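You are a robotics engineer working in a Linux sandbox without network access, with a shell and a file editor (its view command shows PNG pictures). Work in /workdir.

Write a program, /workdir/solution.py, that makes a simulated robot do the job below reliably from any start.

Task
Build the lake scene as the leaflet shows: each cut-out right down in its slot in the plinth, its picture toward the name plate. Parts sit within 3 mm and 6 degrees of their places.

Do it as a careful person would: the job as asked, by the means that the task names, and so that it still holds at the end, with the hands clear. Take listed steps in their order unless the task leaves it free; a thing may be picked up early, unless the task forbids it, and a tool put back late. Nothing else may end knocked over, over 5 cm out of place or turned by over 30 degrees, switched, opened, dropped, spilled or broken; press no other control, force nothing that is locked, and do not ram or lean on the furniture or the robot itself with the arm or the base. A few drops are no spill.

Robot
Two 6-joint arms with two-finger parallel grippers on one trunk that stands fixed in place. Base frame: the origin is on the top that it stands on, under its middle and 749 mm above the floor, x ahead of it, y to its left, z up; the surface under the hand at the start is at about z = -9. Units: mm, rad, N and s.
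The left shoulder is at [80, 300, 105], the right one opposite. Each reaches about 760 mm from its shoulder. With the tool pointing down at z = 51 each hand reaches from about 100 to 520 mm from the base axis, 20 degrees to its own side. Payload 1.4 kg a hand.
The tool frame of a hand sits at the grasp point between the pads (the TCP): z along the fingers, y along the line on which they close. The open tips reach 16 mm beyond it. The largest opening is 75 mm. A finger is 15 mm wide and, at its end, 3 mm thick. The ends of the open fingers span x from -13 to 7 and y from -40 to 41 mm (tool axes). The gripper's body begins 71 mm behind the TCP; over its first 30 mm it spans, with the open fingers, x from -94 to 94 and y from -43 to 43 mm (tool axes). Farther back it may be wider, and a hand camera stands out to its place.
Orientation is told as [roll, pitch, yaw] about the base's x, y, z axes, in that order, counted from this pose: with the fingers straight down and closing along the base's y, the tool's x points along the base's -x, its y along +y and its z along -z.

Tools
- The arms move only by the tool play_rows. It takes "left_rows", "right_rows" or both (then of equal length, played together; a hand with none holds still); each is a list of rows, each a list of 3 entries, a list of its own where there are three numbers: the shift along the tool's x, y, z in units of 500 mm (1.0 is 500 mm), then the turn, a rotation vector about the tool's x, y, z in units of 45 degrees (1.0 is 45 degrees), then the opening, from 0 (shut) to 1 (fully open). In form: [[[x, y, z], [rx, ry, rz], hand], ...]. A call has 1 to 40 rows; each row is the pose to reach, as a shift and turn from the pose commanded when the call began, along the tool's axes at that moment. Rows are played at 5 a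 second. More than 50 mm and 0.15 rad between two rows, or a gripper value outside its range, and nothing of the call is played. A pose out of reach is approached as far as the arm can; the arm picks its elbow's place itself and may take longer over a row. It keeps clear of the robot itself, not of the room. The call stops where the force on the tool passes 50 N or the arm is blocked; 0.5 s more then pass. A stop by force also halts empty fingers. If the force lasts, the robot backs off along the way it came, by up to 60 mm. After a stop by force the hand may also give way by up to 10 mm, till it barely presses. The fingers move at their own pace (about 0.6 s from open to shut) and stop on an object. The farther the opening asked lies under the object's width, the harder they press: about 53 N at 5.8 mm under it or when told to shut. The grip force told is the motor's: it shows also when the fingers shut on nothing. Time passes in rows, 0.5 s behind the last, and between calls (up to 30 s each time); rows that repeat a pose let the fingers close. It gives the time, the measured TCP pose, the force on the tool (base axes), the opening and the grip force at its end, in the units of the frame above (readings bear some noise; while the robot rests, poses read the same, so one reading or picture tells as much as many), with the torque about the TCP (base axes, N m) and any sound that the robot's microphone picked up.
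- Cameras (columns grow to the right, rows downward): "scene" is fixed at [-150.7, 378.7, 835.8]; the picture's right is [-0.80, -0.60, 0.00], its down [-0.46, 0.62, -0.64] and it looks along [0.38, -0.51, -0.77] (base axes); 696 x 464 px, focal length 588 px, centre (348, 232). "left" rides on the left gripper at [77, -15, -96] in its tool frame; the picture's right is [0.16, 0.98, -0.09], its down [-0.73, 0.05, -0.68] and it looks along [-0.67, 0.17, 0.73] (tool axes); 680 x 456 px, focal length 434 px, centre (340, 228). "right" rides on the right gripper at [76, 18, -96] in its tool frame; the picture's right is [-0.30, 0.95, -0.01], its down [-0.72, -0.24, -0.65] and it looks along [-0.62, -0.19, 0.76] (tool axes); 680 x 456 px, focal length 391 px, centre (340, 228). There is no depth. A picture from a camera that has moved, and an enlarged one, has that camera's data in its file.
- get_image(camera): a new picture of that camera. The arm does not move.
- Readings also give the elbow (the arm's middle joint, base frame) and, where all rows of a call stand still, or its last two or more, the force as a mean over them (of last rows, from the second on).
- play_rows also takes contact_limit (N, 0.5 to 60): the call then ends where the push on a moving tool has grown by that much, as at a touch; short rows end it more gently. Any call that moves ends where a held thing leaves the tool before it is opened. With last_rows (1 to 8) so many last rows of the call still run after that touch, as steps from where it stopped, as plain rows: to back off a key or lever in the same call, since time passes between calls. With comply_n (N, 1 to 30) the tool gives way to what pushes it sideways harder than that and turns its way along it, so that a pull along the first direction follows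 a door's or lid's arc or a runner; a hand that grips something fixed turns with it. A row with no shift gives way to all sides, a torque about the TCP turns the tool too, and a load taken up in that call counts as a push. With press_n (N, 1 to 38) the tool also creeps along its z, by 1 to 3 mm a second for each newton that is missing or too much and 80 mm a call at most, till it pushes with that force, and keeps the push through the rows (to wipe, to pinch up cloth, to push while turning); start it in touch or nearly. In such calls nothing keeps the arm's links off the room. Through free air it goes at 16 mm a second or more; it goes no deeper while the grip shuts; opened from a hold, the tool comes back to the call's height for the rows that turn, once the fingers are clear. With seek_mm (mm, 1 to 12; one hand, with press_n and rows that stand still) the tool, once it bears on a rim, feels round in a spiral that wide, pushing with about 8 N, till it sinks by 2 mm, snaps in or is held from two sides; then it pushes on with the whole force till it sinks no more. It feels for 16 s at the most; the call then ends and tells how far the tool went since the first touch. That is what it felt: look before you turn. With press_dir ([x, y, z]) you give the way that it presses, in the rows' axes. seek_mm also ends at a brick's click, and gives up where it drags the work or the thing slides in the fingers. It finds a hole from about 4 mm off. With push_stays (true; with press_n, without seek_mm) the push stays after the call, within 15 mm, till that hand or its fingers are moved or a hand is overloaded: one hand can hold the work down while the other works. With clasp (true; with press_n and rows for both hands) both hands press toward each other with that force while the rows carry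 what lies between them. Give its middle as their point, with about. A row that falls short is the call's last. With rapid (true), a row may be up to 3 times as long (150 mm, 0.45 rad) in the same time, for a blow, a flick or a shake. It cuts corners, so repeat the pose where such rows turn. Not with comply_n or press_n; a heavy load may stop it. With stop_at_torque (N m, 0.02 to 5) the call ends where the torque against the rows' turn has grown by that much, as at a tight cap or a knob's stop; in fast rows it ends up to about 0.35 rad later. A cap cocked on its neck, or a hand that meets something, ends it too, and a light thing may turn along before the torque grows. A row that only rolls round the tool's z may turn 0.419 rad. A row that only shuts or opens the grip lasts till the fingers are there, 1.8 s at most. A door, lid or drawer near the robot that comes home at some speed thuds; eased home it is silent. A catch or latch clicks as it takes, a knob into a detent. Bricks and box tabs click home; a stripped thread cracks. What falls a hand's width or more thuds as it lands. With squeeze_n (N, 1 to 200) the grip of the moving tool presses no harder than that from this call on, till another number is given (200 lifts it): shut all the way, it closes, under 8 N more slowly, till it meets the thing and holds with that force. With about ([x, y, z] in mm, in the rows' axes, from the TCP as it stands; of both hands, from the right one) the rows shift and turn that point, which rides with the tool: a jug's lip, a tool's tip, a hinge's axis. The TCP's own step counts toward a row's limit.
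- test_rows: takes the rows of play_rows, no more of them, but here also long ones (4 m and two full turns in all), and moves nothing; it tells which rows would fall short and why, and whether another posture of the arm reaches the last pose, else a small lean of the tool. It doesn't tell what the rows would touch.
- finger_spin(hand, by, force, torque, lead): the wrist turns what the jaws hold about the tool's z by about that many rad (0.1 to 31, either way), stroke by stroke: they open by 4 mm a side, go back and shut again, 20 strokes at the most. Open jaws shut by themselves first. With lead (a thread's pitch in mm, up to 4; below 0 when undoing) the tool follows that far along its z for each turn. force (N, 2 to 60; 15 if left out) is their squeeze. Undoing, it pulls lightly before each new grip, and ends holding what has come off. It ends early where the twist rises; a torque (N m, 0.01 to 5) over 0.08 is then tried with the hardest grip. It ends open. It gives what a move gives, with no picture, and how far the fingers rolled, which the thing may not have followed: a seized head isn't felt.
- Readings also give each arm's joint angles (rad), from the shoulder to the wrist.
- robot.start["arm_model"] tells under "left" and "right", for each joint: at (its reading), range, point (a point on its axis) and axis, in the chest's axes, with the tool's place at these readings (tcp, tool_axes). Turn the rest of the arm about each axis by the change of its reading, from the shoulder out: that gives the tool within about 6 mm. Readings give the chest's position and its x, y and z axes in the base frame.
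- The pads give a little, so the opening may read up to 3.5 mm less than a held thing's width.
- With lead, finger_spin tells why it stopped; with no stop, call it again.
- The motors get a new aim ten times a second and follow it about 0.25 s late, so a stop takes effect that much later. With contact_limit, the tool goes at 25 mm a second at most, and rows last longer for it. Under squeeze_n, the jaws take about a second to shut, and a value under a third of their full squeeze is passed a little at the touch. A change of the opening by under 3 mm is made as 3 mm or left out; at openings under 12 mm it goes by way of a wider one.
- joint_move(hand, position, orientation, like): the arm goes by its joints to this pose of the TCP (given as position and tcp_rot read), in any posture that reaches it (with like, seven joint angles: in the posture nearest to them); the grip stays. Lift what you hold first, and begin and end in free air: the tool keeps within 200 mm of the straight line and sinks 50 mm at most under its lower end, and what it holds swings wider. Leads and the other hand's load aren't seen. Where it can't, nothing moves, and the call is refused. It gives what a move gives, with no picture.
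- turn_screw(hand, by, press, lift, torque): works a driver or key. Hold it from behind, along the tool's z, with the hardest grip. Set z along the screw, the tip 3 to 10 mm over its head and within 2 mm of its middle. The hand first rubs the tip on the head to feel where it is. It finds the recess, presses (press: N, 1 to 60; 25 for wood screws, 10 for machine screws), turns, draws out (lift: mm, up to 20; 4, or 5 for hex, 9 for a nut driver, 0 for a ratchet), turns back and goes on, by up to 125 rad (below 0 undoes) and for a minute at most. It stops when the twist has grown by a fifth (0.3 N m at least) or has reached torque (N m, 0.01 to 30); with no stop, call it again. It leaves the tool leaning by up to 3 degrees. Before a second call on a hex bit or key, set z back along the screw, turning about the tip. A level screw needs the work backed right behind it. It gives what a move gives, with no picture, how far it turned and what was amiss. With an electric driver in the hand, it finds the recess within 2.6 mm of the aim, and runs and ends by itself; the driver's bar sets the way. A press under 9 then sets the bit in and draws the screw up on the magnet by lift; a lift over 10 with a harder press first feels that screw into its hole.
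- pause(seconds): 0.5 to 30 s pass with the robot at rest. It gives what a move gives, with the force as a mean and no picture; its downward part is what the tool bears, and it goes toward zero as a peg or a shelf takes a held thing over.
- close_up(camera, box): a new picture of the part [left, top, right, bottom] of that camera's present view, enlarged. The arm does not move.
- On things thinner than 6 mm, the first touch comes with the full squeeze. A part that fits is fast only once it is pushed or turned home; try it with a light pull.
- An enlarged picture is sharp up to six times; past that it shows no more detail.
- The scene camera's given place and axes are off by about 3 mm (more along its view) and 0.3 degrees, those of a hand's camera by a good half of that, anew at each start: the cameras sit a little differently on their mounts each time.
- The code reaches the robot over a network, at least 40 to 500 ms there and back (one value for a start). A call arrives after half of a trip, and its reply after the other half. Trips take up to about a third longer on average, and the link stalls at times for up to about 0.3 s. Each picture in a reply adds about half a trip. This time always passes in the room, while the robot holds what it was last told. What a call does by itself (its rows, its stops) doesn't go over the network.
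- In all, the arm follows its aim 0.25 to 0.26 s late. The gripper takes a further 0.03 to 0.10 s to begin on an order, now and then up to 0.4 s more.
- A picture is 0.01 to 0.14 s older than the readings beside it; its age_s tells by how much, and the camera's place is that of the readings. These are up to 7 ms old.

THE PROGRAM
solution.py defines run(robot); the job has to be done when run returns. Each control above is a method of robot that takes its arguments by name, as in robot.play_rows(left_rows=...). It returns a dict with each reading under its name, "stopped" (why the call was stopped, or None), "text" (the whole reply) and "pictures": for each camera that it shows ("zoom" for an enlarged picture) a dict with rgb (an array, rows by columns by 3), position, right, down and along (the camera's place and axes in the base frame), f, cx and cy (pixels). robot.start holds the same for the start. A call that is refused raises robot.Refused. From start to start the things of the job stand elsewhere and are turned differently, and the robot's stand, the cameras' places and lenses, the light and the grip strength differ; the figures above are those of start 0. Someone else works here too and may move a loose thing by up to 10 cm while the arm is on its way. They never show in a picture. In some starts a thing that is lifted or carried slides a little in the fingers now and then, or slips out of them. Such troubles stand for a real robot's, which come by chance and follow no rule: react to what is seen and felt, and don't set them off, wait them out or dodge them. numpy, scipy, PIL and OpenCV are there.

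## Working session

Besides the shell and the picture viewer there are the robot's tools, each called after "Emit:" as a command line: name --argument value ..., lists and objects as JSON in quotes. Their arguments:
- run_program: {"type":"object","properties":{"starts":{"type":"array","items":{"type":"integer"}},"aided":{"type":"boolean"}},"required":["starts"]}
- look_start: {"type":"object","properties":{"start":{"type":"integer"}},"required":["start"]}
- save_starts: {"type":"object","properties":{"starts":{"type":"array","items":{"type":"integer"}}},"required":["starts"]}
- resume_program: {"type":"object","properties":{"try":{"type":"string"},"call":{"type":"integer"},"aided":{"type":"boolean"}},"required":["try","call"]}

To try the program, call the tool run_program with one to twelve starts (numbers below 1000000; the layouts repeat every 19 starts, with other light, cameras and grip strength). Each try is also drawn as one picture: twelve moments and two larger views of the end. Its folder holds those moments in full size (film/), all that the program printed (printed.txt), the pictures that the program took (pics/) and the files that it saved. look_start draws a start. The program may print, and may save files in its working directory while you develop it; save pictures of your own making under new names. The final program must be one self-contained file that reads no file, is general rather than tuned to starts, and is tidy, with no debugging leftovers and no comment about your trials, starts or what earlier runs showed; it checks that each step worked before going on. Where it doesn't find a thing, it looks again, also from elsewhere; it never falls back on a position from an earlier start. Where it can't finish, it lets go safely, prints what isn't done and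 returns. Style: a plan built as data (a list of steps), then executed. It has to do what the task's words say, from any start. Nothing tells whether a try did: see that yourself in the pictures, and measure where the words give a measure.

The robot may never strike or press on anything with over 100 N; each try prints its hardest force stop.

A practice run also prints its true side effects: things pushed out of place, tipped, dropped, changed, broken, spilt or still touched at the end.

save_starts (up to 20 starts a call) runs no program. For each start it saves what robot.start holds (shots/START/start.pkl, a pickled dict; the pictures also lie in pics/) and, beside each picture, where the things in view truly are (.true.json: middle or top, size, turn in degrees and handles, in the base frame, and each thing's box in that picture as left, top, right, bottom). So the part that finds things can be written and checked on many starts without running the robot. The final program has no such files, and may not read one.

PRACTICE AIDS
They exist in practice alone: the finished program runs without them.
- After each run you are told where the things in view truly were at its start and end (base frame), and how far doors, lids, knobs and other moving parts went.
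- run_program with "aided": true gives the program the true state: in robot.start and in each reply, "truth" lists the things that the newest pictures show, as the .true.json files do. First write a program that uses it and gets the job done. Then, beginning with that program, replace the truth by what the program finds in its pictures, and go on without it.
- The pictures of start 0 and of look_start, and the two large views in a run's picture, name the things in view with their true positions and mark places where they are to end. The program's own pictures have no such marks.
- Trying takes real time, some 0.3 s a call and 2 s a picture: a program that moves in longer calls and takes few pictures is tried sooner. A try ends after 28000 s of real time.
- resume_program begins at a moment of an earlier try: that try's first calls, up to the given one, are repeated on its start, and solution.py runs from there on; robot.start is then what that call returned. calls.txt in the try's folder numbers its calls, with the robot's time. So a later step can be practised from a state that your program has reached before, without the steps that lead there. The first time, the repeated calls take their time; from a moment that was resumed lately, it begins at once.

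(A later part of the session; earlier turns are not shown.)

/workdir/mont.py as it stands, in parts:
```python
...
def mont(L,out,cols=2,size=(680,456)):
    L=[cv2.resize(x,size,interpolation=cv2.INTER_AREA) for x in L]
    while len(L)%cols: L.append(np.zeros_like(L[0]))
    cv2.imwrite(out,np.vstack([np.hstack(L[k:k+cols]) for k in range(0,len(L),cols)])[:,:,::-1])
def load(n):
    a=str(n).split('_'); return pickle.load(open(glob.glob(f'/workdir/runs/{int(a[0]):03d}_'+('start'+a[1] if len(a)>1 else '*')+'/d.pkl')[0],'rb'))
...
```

View /workdir/pics/a.png

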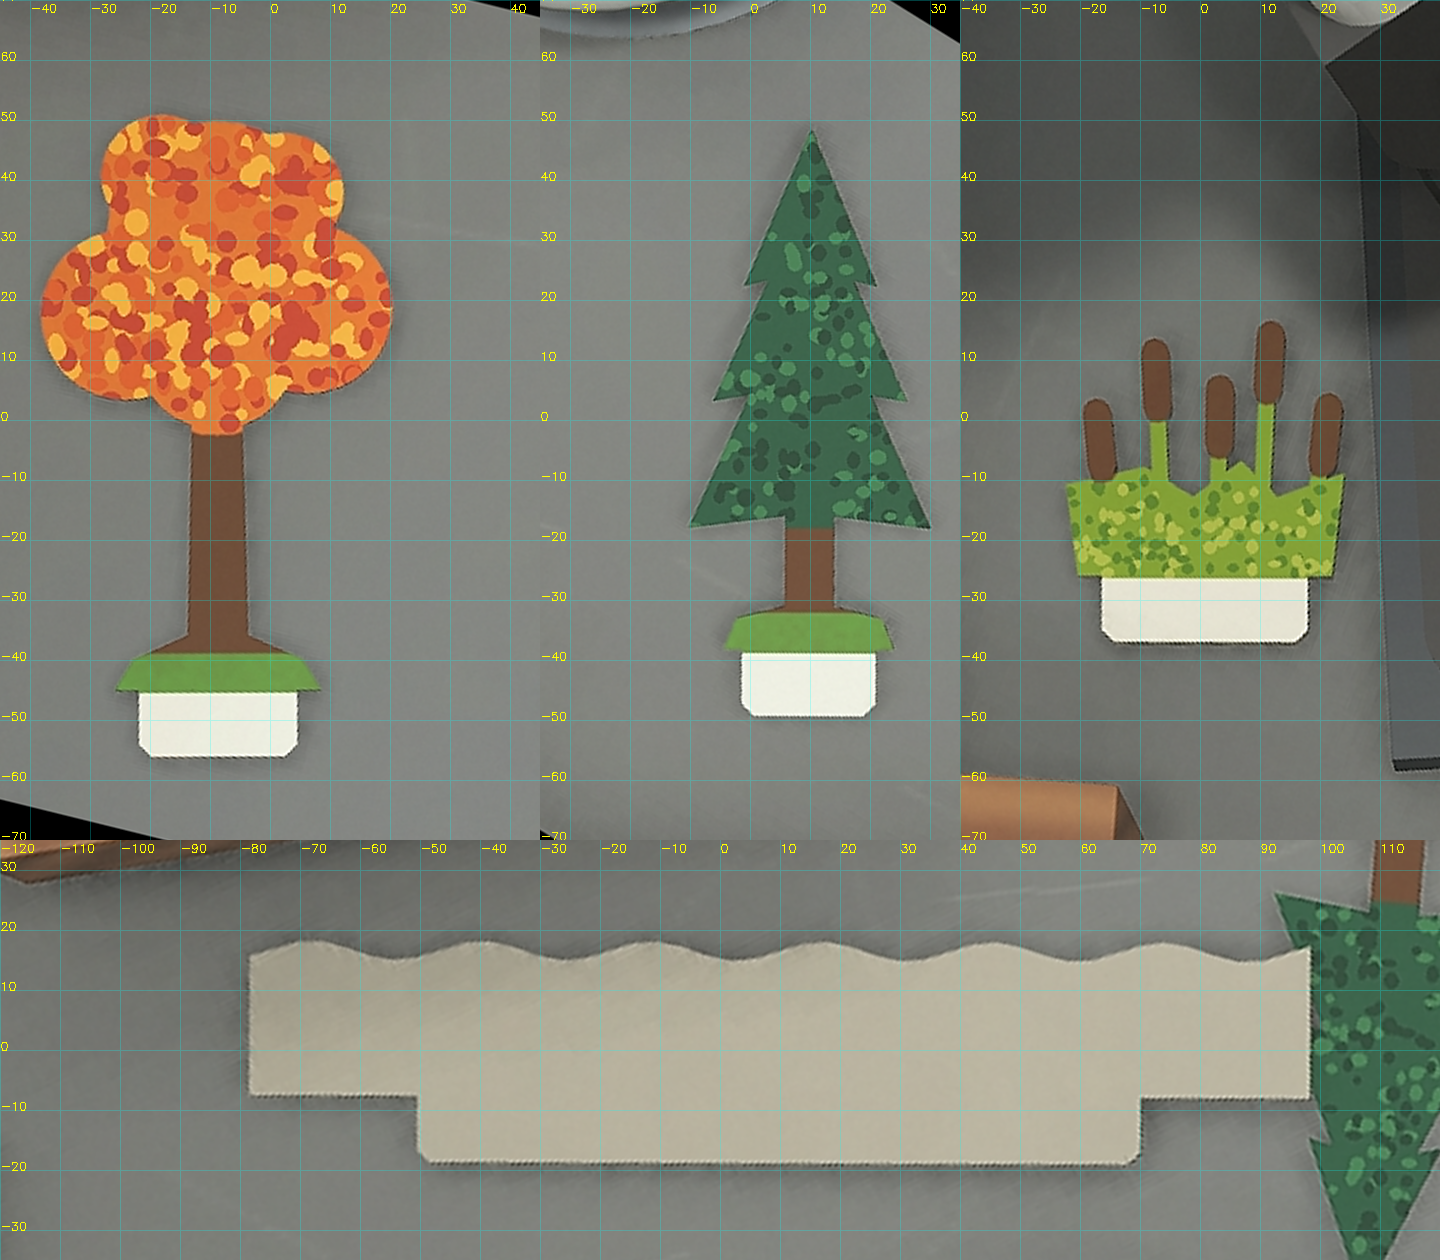

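View /workdir/pics/b.png

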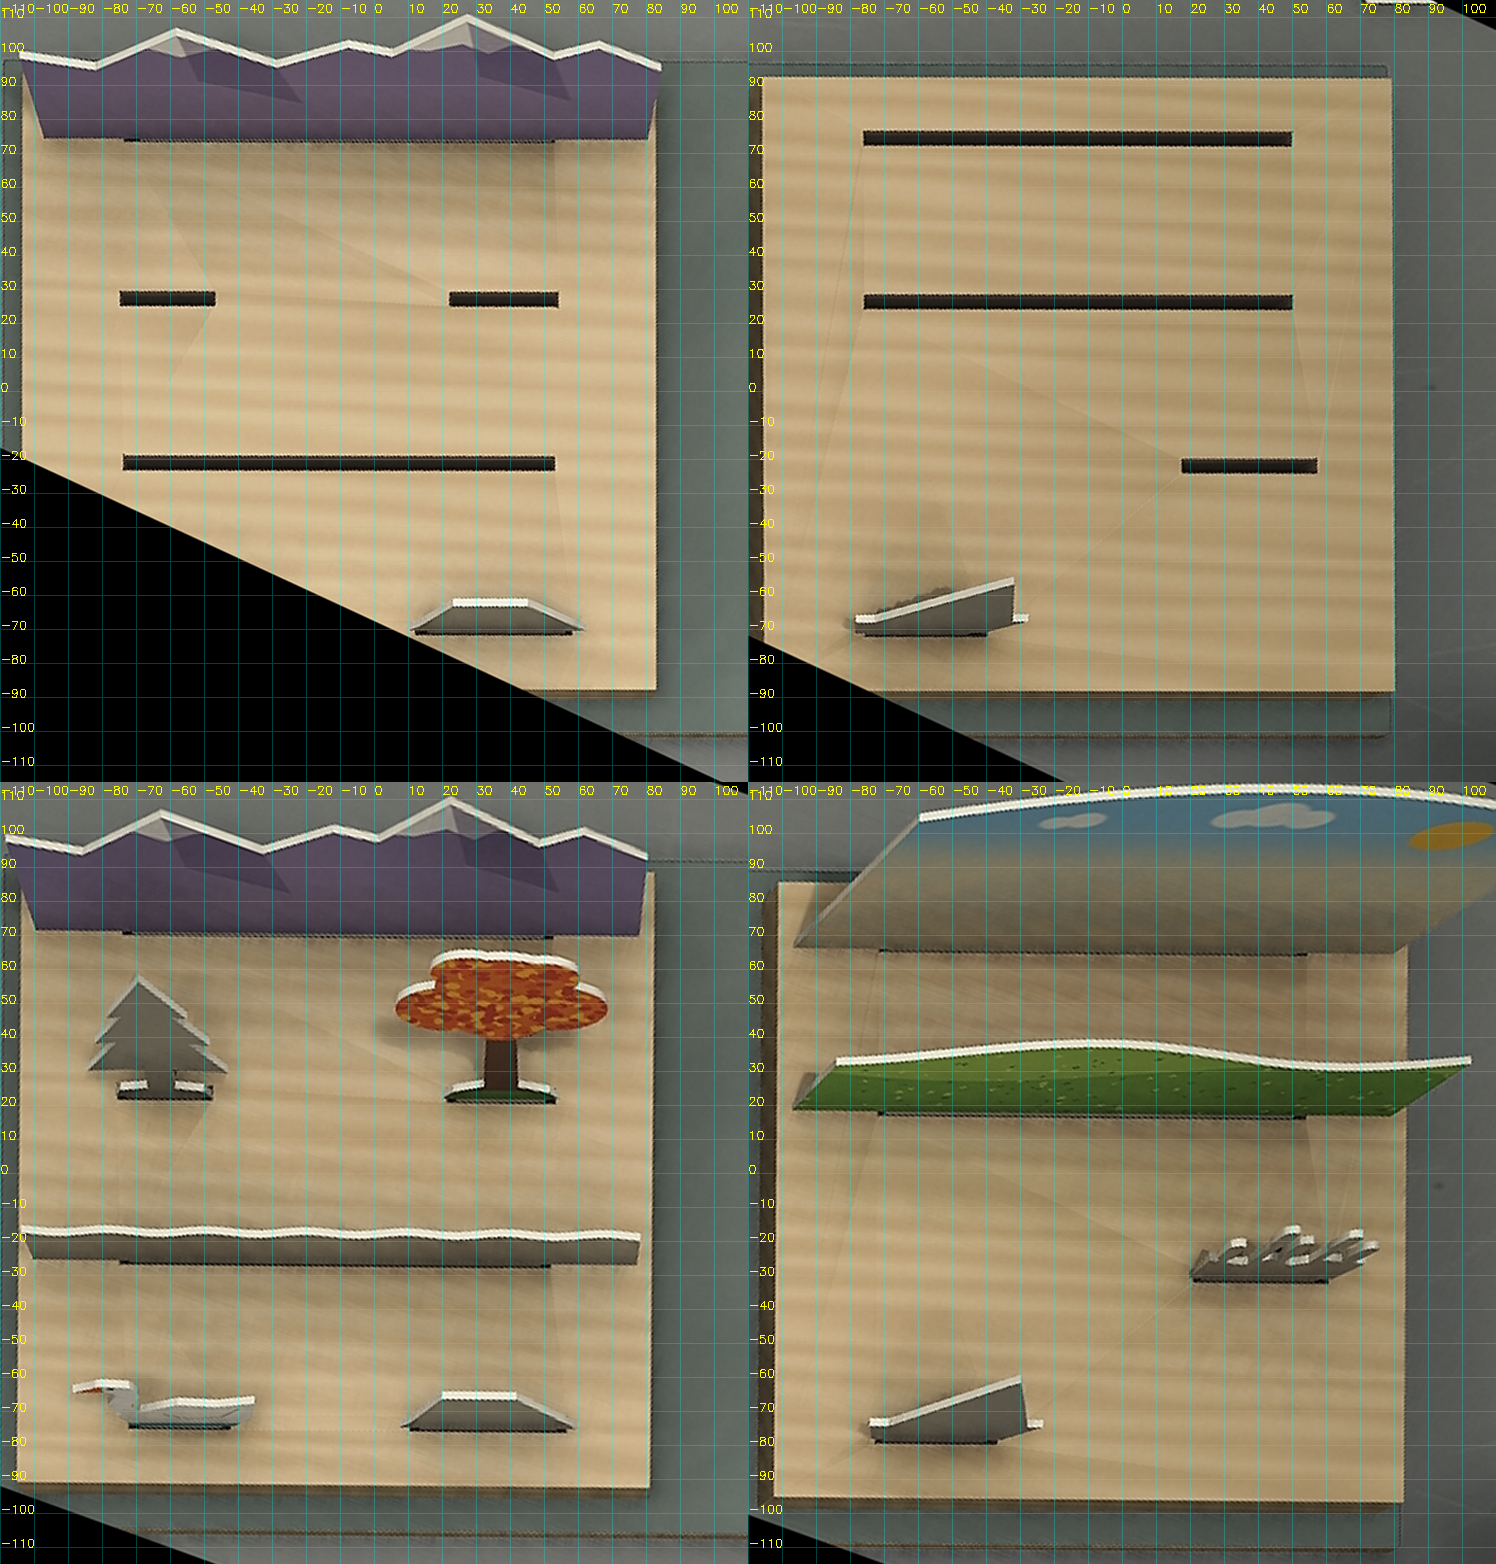

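```bash
cd /workdir; ls; ls src runs; cat src/kin0.py; cat mont.py rect.py
```

```text
an0.py
an1.py
mont.py
pics
rect.py
runs
shots
solution.py
src
start0
trc.py
runs:
002_start10
003_start10
004_start10
005_start5
006_start13
006_start4
006_start6
006_start7
007_start5
008_start13
008_start6

src:
e1.py
e2.py
e3.py
e4.py
kin0.py
import numpy as np, pickle, time, cv2
from scipy.spatial.transform import Rotation as Rot
np.set_printoptions(precision=2,suppress=True,linewidth=200)
FLIP=np.diag([-1.,1,-1])
def pose(R=np.eye(3),p=(0,0,0)):
    T=np.eye(4);T[:3,:3]=R;T[:3,3]=p;return T
def inv(T): return pose(T[:3,:3].T,-T[:3,:3].T@T[:3,3])
def rot(v): return cv2.Rodrigues(np.asarray(v,float))[0]
def rotvec(R): return Rot.from_matrix(R).as_rotvec()
def rz(a): return rot([0,0,a])
def ry(a): return rot([0,a,0])
def rx(a): return rot([a,0,0])
def tool(p,yaw=0,lean=0,roll=0):
    return pose(rz(np.radians(yaw))@ry(np.radians(lean))@rx(np.radians(roll))@FLIP,p)
def read(r,h): return pose(Rot.from_euler('xyz',r[h+'_tcp_rot']).as_matrix()@FLIP,r[h+'_position'])
def ik(h,T):
    sg=1 if h=='left' else -1
    W=T[:3,3]-166.3*T[:3,2]-44.1*T[:3,0]
    a=np.arctan2(W[1]-300*sg,W[0]-60); r=np.hypot(W[1]-300*sg,W[0]-60)
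    p,b,c=Rot.from_matrix(rz(-a)@T[:3,:3]@FLIP).as_euler('YXZ')
    x=r+74*np.sin(p)-20; z=W[2]+74*np.cos(p)-105
    L1,L2=264.,252.3; d=np.hypot(x,z)
    ce=(d*d-L1*L1-L2*L2)/(2*L1*L2)
    if ce>1: return None
    e=np.arccos(ce); j2=np.arctan2(x,z)-np.arctan2(L2*np.sin(e),L1+L2*np.cos(e))
    j3=e+0.240
    return np.array([-sg*a,j2,0,j3,np.pi+p-j2-j3,np.pi/2+sg*b,sg*c])
class Rob:
    def __init__(s,robot):
        s.r=robot;s.last=robot.start;s.log=[];s.pics=[]
        s.cmd={h:read(s.last,h) for h in('left','right')}
        s.open={h:s.last[h+'_width']/75 for h in('left','right')}
    def T(s,h): return read(s.last,h)
    def rows(s,h,Ts,op=None,**kw):
        if op is not None: s.open[h]=op/75
        rows=[]
        for T in Ts:
            D=inv(s.cmd[h])@T
            rows.append([(D[:3,3]/500).tolist(),(rotvec(D[:3,:3])/(np.pi/4)).tolist(),float(min(1,s.open[h]))])
        r=s.r.play_rows(**{h+'_rows':rows},**kw); s.last=r; s.cmd[h]=Ts[-1].copy()
        s.log.append((h,Ts[-1],{k:v for k,v in r.items() if k!='pictures'}))
        if r['stopped']: print('STOP',r['stopped'])
        if r['stopped'] or np.linalg.norm(s.T(h)[:3,3]-s.cmd[h][:3,3])>9: print('reanchor',s.T(h)[:3,3],s.cmd[h][:3,3]); s.cmd[h]=s.T(h)
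        return r
    def go(s,h,T,op=None,step=30,**kw):
        A=s.cmd[h];w=rotvec(A[:3,:3].T@T[:3,:3]);d=T[:3,3]-A[:3,3]
        n=int(max(1,np.ceil(np.linalg.norm(d)/step),np.ceil(np.linalg.norm(w)/.14)))
        return s.rows(h,[pose(A[:3,:3]@rot(w*k/n),A[:3,3]+d*k/n) for k in range(1,n+1)],op,**kw)
    def show(s,h,tag=''):
        T=s.T(h);C=s.cmd[h];r=s.last
        print(tag,h,'t',r['t'],'p',T[:3,3],'err',T[:3,3]-C[:3,3],np.degrees(rotvec(T[:3,:3]@C[:3,:3].T)),'F',r[h+'_wrist_force'],'w',r[h+'_width'],'dq(mrad)',1000*(np.array(r[h+'_joint angles'])-ik(h,C)) if ik(h,C) is not None else None)
    def pic(s,c,tag='',box=None):
        r=s.r.get_image(camera=c) if box is None else s.r.close_up(camera=c,box=[int(v) for v in box])
        p=dict(list(r['pictures'].values())[0]);p['cam']=c;p['tag']=tag;p['state']={k:v for k,v in s.last.items() if k!='pictures'};p['truth']=r.get('truth')
        s.pics.append(p);return p
    def zoom_at(s,P,half,tag=''):
        c=s.scene;d=np.array(P)-c['position'];z=d@c['along'];u=c['cx']+c['f']*(d@c['right'])/z;v=c['cy']+c['f']*(d@c['down'])/z
        k=max(39,half*c['f']/z);u=np.clip(u,1.5*k,696-1.5*k);v=np.clip(v,k,464-k)
        return s.pic('scene',tag,[u-1.5*k,v-k,u+1.5*k,v+k])
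    def save(s): pickle.dump(dict(pics=s.pics,log=s.log),open('d.pkl','wb'))
import sys,pickle,cv2,numpy as np,glob
def mont(L,out,cols=2,size=(680,456)):
    L=[cv2.resize(x,size,interpolation=cv2.INTER_AREA) for x in L]
    while len(L)%cols: L.append(np.zeros_like(L[0]))
    cv2.imwrite(out,np.vstack([np.hstack(L[k:k+cols]) for k in range(0,len(L),cols)])[:,:,::-1])
def load(n):
    a=str(n).split('_'); return pickle.load(open(glob.glob(f'/workdir/runs/{int(a[0]):03d}_'+('start'+a[1] if len(a)>1 else '*')+'/d.pkl')[0],'rb'))
if __name__=='__main__':
    P=load(sys.argv[1])['pics']
    idx=[int(a) for a in sys.argv[3:]] or range(len(P))
    L=[]
    for i in idx:
        im=P[i]['rgb'].copy();cv2.putText(im,f"{i} {P[i]['cam']} {P[i]['tag']}",(5,20),0,.6,(255,255,0),2);L.append(im)
    mont(L,f'pics/{sys.argv[2]}.png',2 if len(L)<=6 else 3,(680,456) if len(L)<=6 else (510,342))
from mont import *
def camR(p): return np.array([p['right'],p['down'],p['along']]).T
def proj(p,X):
    c=(np.asarray(X)-p['position'])@camR(p); return np.stack([p['cx']+p['f']*c[...,0]/c[...,2],p['cy']+p['f']*c[...,1]/c[...,2]],-1)-.5
def rect(p,o,ex,ey,w,h,k):
    u,v=np.meshgrid((np.arange(int(w*k))+.5)/k-w/2,(np.arange(int(h*k))+.5)/k-h/2)
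    q=proj(p,np.array(o)+u[...,None]*np.array(ex)-v[...,None]*np.array(ey)).astype(np.float32)
    return cv2.remap(p['rgb'],q[...,0],q[...,1],cv2.INTER_CUBIC)
def grid(im,w,h,k,st=10):
    im=im.copy();o=im.copy()
    for x in range(-int(w/2/st)*st,int(w/2)+1,st):
        cv2.line(o,(int((x+w/2)*k),0),(int((x+w/2)*k),im.shape[0]),(0,255,255),1);cv2.putText(im,str(x),(int((x+w/2)*k),12),0,.4,(255,255,0),1);cv2.putText(o,str(x),(int((x+w/2)*k),12),0,.4,(255,255,0),1)
    for y in range(-int(h/2/st)*st,int(h/2)+1,st):
        cv2.line(o,(0,int((h/2-y)*k)),(im.shape[1],int((h/2-y)*k)),(0,255,255),1);cv2.putText(im,str(y),(0,int((h/2-y)*k)),0,.4,(255,255,0),1);cv2.putText(o,str(y),(0,int((h/2-y)*k)),0,.4,(255,255,0),1)
    return cv2.addWeighted(im,.75,o,.25,0)
```

```bash
cd /workdir; cat src/e3.py; cat src/e4.py; python3 -c "
import json
d=json.load(open('shots/0/pics/000_scene.true.json'))
print(json.dumps(d)[:3500])
"
```

```text
def run(robot):
    R=Rob(robot);R.scene=robot.start['pictures']['scene']
    tr={x['name'].split()[0]:x for x in robot.start['truth']}
    def park(h):
        sg=1 if h=='left' else -1
        R.go(h,tool([280,300*sg,170]));R.go(h,tool([300,300*sg,300],0,-45));R.go(h,tool([110,540*sg,330],80*sg,-55));R.show(h,'park')
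    def unpark(h):
        sg=1 if h=='left' else -1
        R.go(h,tool([300,300*sg,300],0,-45));R.go(h,tool([280,300*sg,170]))
    park('left');park('right')
    t=R.pic('scene','all')['truth']
    for x in t:
        if 'cut' in x['name']: R.zoom_at(x['centre'],max(x['size'])*.55,x['name'].split()[0])
    pc=np.array(tr['slotted']['centre'])
    for h in('left','right'):
        sg=1 if h=='left' else -1
        unpark(h)
        if h=='right':
            P=np.array([330,-80,200.]);d=P-R.scene['position'];d/=np.linalg.norm(d)
            az=np.degrees(np.arctan2(d[1],d[0]));el=np.degrees(np.arcsin(-d[2]))
            R.go(h,tool([300,-200,170]))
            for T in (tool(P,az,-el),tool(P,az+90,0,-el),tool(P,az,-el),tool(P,az-90,0,el)):
                R.go(h,T,op=10);R.show(h);R.zoom_at(P-70*T[:3,2],130,'grip');R.zoom_at(P-20*T[:3,2],55,'grip')
            R.go(h,tool([300,-200,170]),op=75)
        for (x,y,z,yaw) in [(-60,200,170,0),(0,220,165,-90),(0,100,165,-90),(0,20,120,-90),(0,0,120,-140),(-20,10,80,-60),(-50,0,165,0),(0,0,100,40),(50,0,130,0),(-60,120,170,0),(0,220,165,70)]:
            R.go(h,tool([pc[0]+x,pc[1]+sg*y,z],sg*yaw),op=30);R.show(h);R.pic(h,'cal')
        R.go(h,tool([280,300*sg,170]))
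        for op in (75,40,10,0):
            R.go(h,R.cmd[h],op=op);R.pic(h,'fing')
        park(h)
    R.save()
def run(robot):
    R=Rob(robot);R.scene=robot.start['pictures']['scene']
    R.go('left',tool([280,300,170]));R.go('right',tool([280,-300,175]))
    R.go('left',tool([280,300,230],0,-40));R.go('left',tool([240,170,200],-60,-62));R.show('left')
    R.go('right',tool([300,-100,165],40),op=6)
    for yaw in (25,115):
        R.go('right',tool([290,-80,160],yaw),op=6);R.show('right');p=R.pic('left','g')
        d=np.array([290,-80,195])-p['position'];z=d@p['along'];u=340+p['f']*d@p['right']/z;v=228+p['f']*d@p['down']/z
        print(u,v);v=np.clip(v,100,350)
        R.pic('left','gz',[u-150,v-100,u+150,v+100])
    R.go('right',tool([300,-100,165],40),op=75);R.go('right',tool([280,-300,175]))
    R.go('left',tool([280,300,230],0,-40));R.go('left',tool([380,400,330],20,-60))
    R.go('right',tool([280,-300,230],0,-40));R.go('right',tool([380,-600,330],-40,-60))
    for x in R.pic('scene','all')['truth']:
        if 'cut' in x['name']: R.zoom_at(x['centre'],max(x['size'])*.5,x['name'].split()[0])
    R.save()
{"time_s": 0.0, "things": [{"name": "slotted plinth", "centre": [229.0, -66.0, 12.0], "size": [182.0, 145.0, 25.0], "yaw": -27.0, "tilt": 0, "foot_top_z": [0.0, 25.0], "box": [266, 224, 387, 341]}, {"name": "sky cut-out", "centre": [351.0, -268.0, 63.0], "size": [164.0, 2.0, 120.0], "yaw": -85.0, "tilt": 2, "foot_top_z": [3.0, 123.0], "box": [314, 123, 362, 208]}, {"name": "mountain cut-out", "centre": [305.0, -272.0, 49.0], "size": [164.0, 2.0, 90.0], "yaw": 95.0, "tilt": 0, "foot_top_z": [3.0, 94.0], "box": [337, 144, 382, 217]}, {"name": "hill cut-out", "centre": [309.0, 167.0, 33.0], "size": [164.0, 2.0, 58.0], "yaw": 95.0, "tilt": 0, "foot_top_z": [3.0, 62.0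], "box": [170, 301, 225, 373]}, {"name": "maple cut-out", "centre": [270.0, 119.0, 53.0], "size": [53.0, 2.0, 98.0], "yaw": -85.0, "tilt": 2, "foot_top_z": [3.0, 102.0], "box": [214, 305, 240, 350]}, {"name": "pine cut-out", "centre": [260.0, 210.0, 48.0], "size": [37.0, 2.0, 90.0], "yaw": 95.0, "tilt": 1, "foot_top_z": [3.0, 94.0], "box": [182, 364, 201, 396]}, {"name": "lake cut-out", "centre": [220.0, 159.0, 20.0], "size": [164.0, 2.0, 34.0], "yaw": 95.0, "tilt": 0, "foot_top_z": [3.0, 37.0], "box": [199, 331, 270, 423]}, {"name": "boat cut-out", "centre": [212.0, -239.0, 37.0], "size": [47.0, 2.0, 68.0], "yaw": 95.0, "tilt": 0, "foot_top_z": [3.0, 71.0], "box": [384, 201, 397, 228]}, {"name": "swan cut-out", "centre": [171.0, 198.0, 28.0], "size": [47.0, 2.0, 49.0], "yaw": -85.0, "tilt": 1, "foot_top_z": [3.0, 53.0], "box": [230, 397, 253, 424]}, {"name": "reed cut-out", "centre": [265.0, -323.0, 28.0], "size": [43.0, 2.0, 49.0], "yaw": 95.0, "tilt": 0, "foot_top_z": [3.0, 53.0], "box": [386, 168, 398, 190]}, {"name": "tent cut-out", "centre": [179.0, 113.0, 23.0], "size": [48.0, 2.0, 40.0], "yaw": 95.0, "tilt": 0, "foot_top_z": [3.0, 43.0], "box": [268, 358, 288, 384]}, {"name": "lake scene leaflet", "centre": [535.0, -71.0, 121.0], "size": [410.0, 188.0, 259.0], "yaw": -78.0, "tilt": 0, "foot_top_z": [-9.0, 250.0], "box": [59, 28, 295, 304]}, {"name": "lake scene work board", "centre": [262.0, -57.0, 2.0], "size": [623.0, 186.0, 22.0], "yaw": -85.0, "tilt": 0, "foot_top_z": [-9.0, 14.0], "box": [175, 156, 433, 458]}]}
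```

View /workdir/start0/pics/000_scene.png

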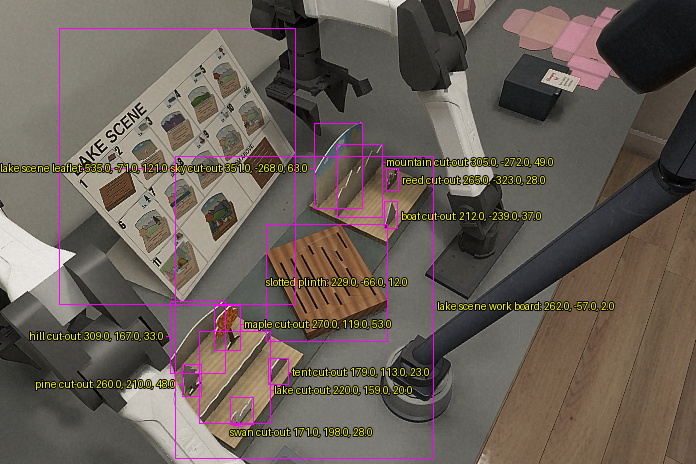

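```bash
cd /workdir; python3 -c "
from mont import *
P=load('6_4')['pics']
for i,p in enumerate(P): print(i,p['cam'],p['tag'],end=' | ')
"; python3 mont.py 6_4 m1 11 12 13 14 15 16 17 18 19
```

```text
0 scene all | 1 scene sky | 2 scene mountain | 3 scene hill | 4 scene pine | 5 scene lake | 6 scene swan | 7 scene reed | 8 scene tent | 9 left cal | 10 left cal | 11 left cal | 12 left cal | 13 left cal | 14 left cal | 15 left cal | 16 left cal | 17 left cal | 18 left cal | 19 left cal | 20 left fing | 21 left fing | 22 left fing | 23 left fing | 24 scene grip | 25 scene grip | 26 scene grip | 27 scene grip | 28 scene grip | 29 scene grip | 30 scene grip | 31 scene grip | 32 right cal | 33 right cal | 34 right cal | 35 right cal | 36 right cal | 37 right cal | 38 right cal | 39 right cal | 40 right cal | 41 right cal | 42 right cal | 43 right fing | 44 right fing | 45 right fing | 46 right fing | 
```

```bash
cd /workdir; python3 mont.py 6_4 m1 9 10 11 12 13 14 15 16 17
```

```text
(no output)
```

View /workdir/pics/m1.png

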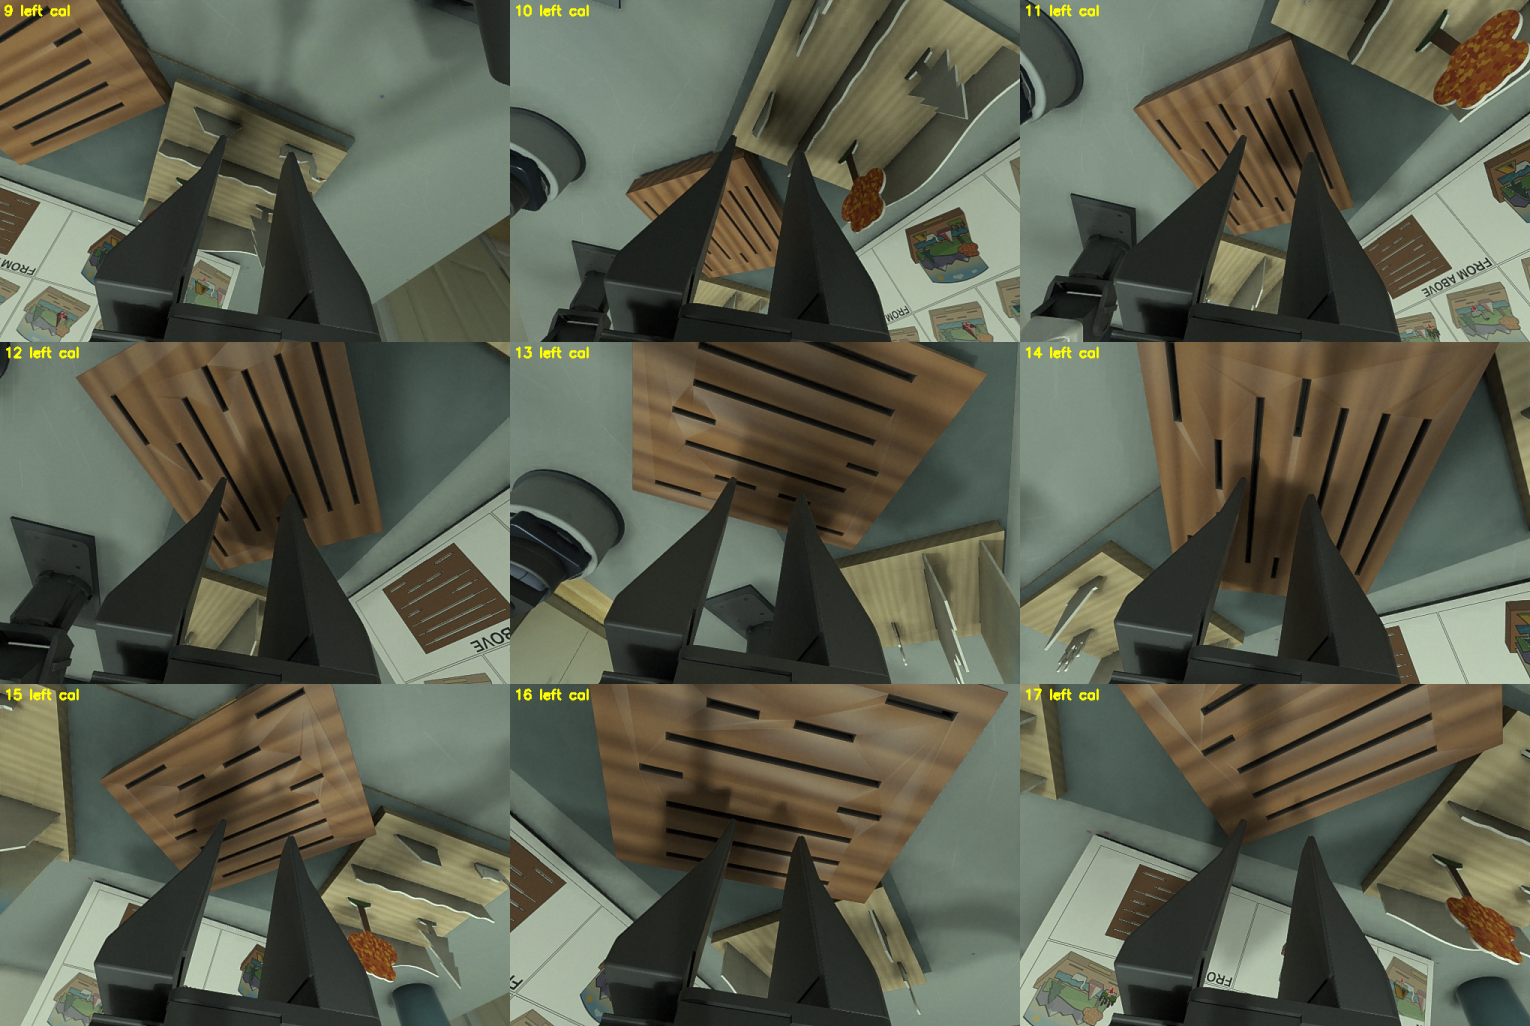

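```bash
cd /workdir; python3 -c "
from mont import *
L=[]
for i in range(19):
    d=pickle.load(open(f'shots/{i}/start.pkl','rb'))
    im=d['pictures']['left']['rgb'].copy();cv2.putText(im,str(i),(5,50),0,1.5,(255,255,0),3);L.append(im)
mont(L,'pics/m1.png',5,(340,228))
L=[]
for i in range(19):
    d=pickle.load(open(f'shots/{i}/start.pkl','rb'))
    im=d['pictures']['scene']['rgb'].copy();cv2.putText(im,str(i),(5,50),0,1.5,(255,255,0),3);L.append(im)
mont(L,'pics/m2.png',5,(340,228))
"
```

```text
(no output)
```

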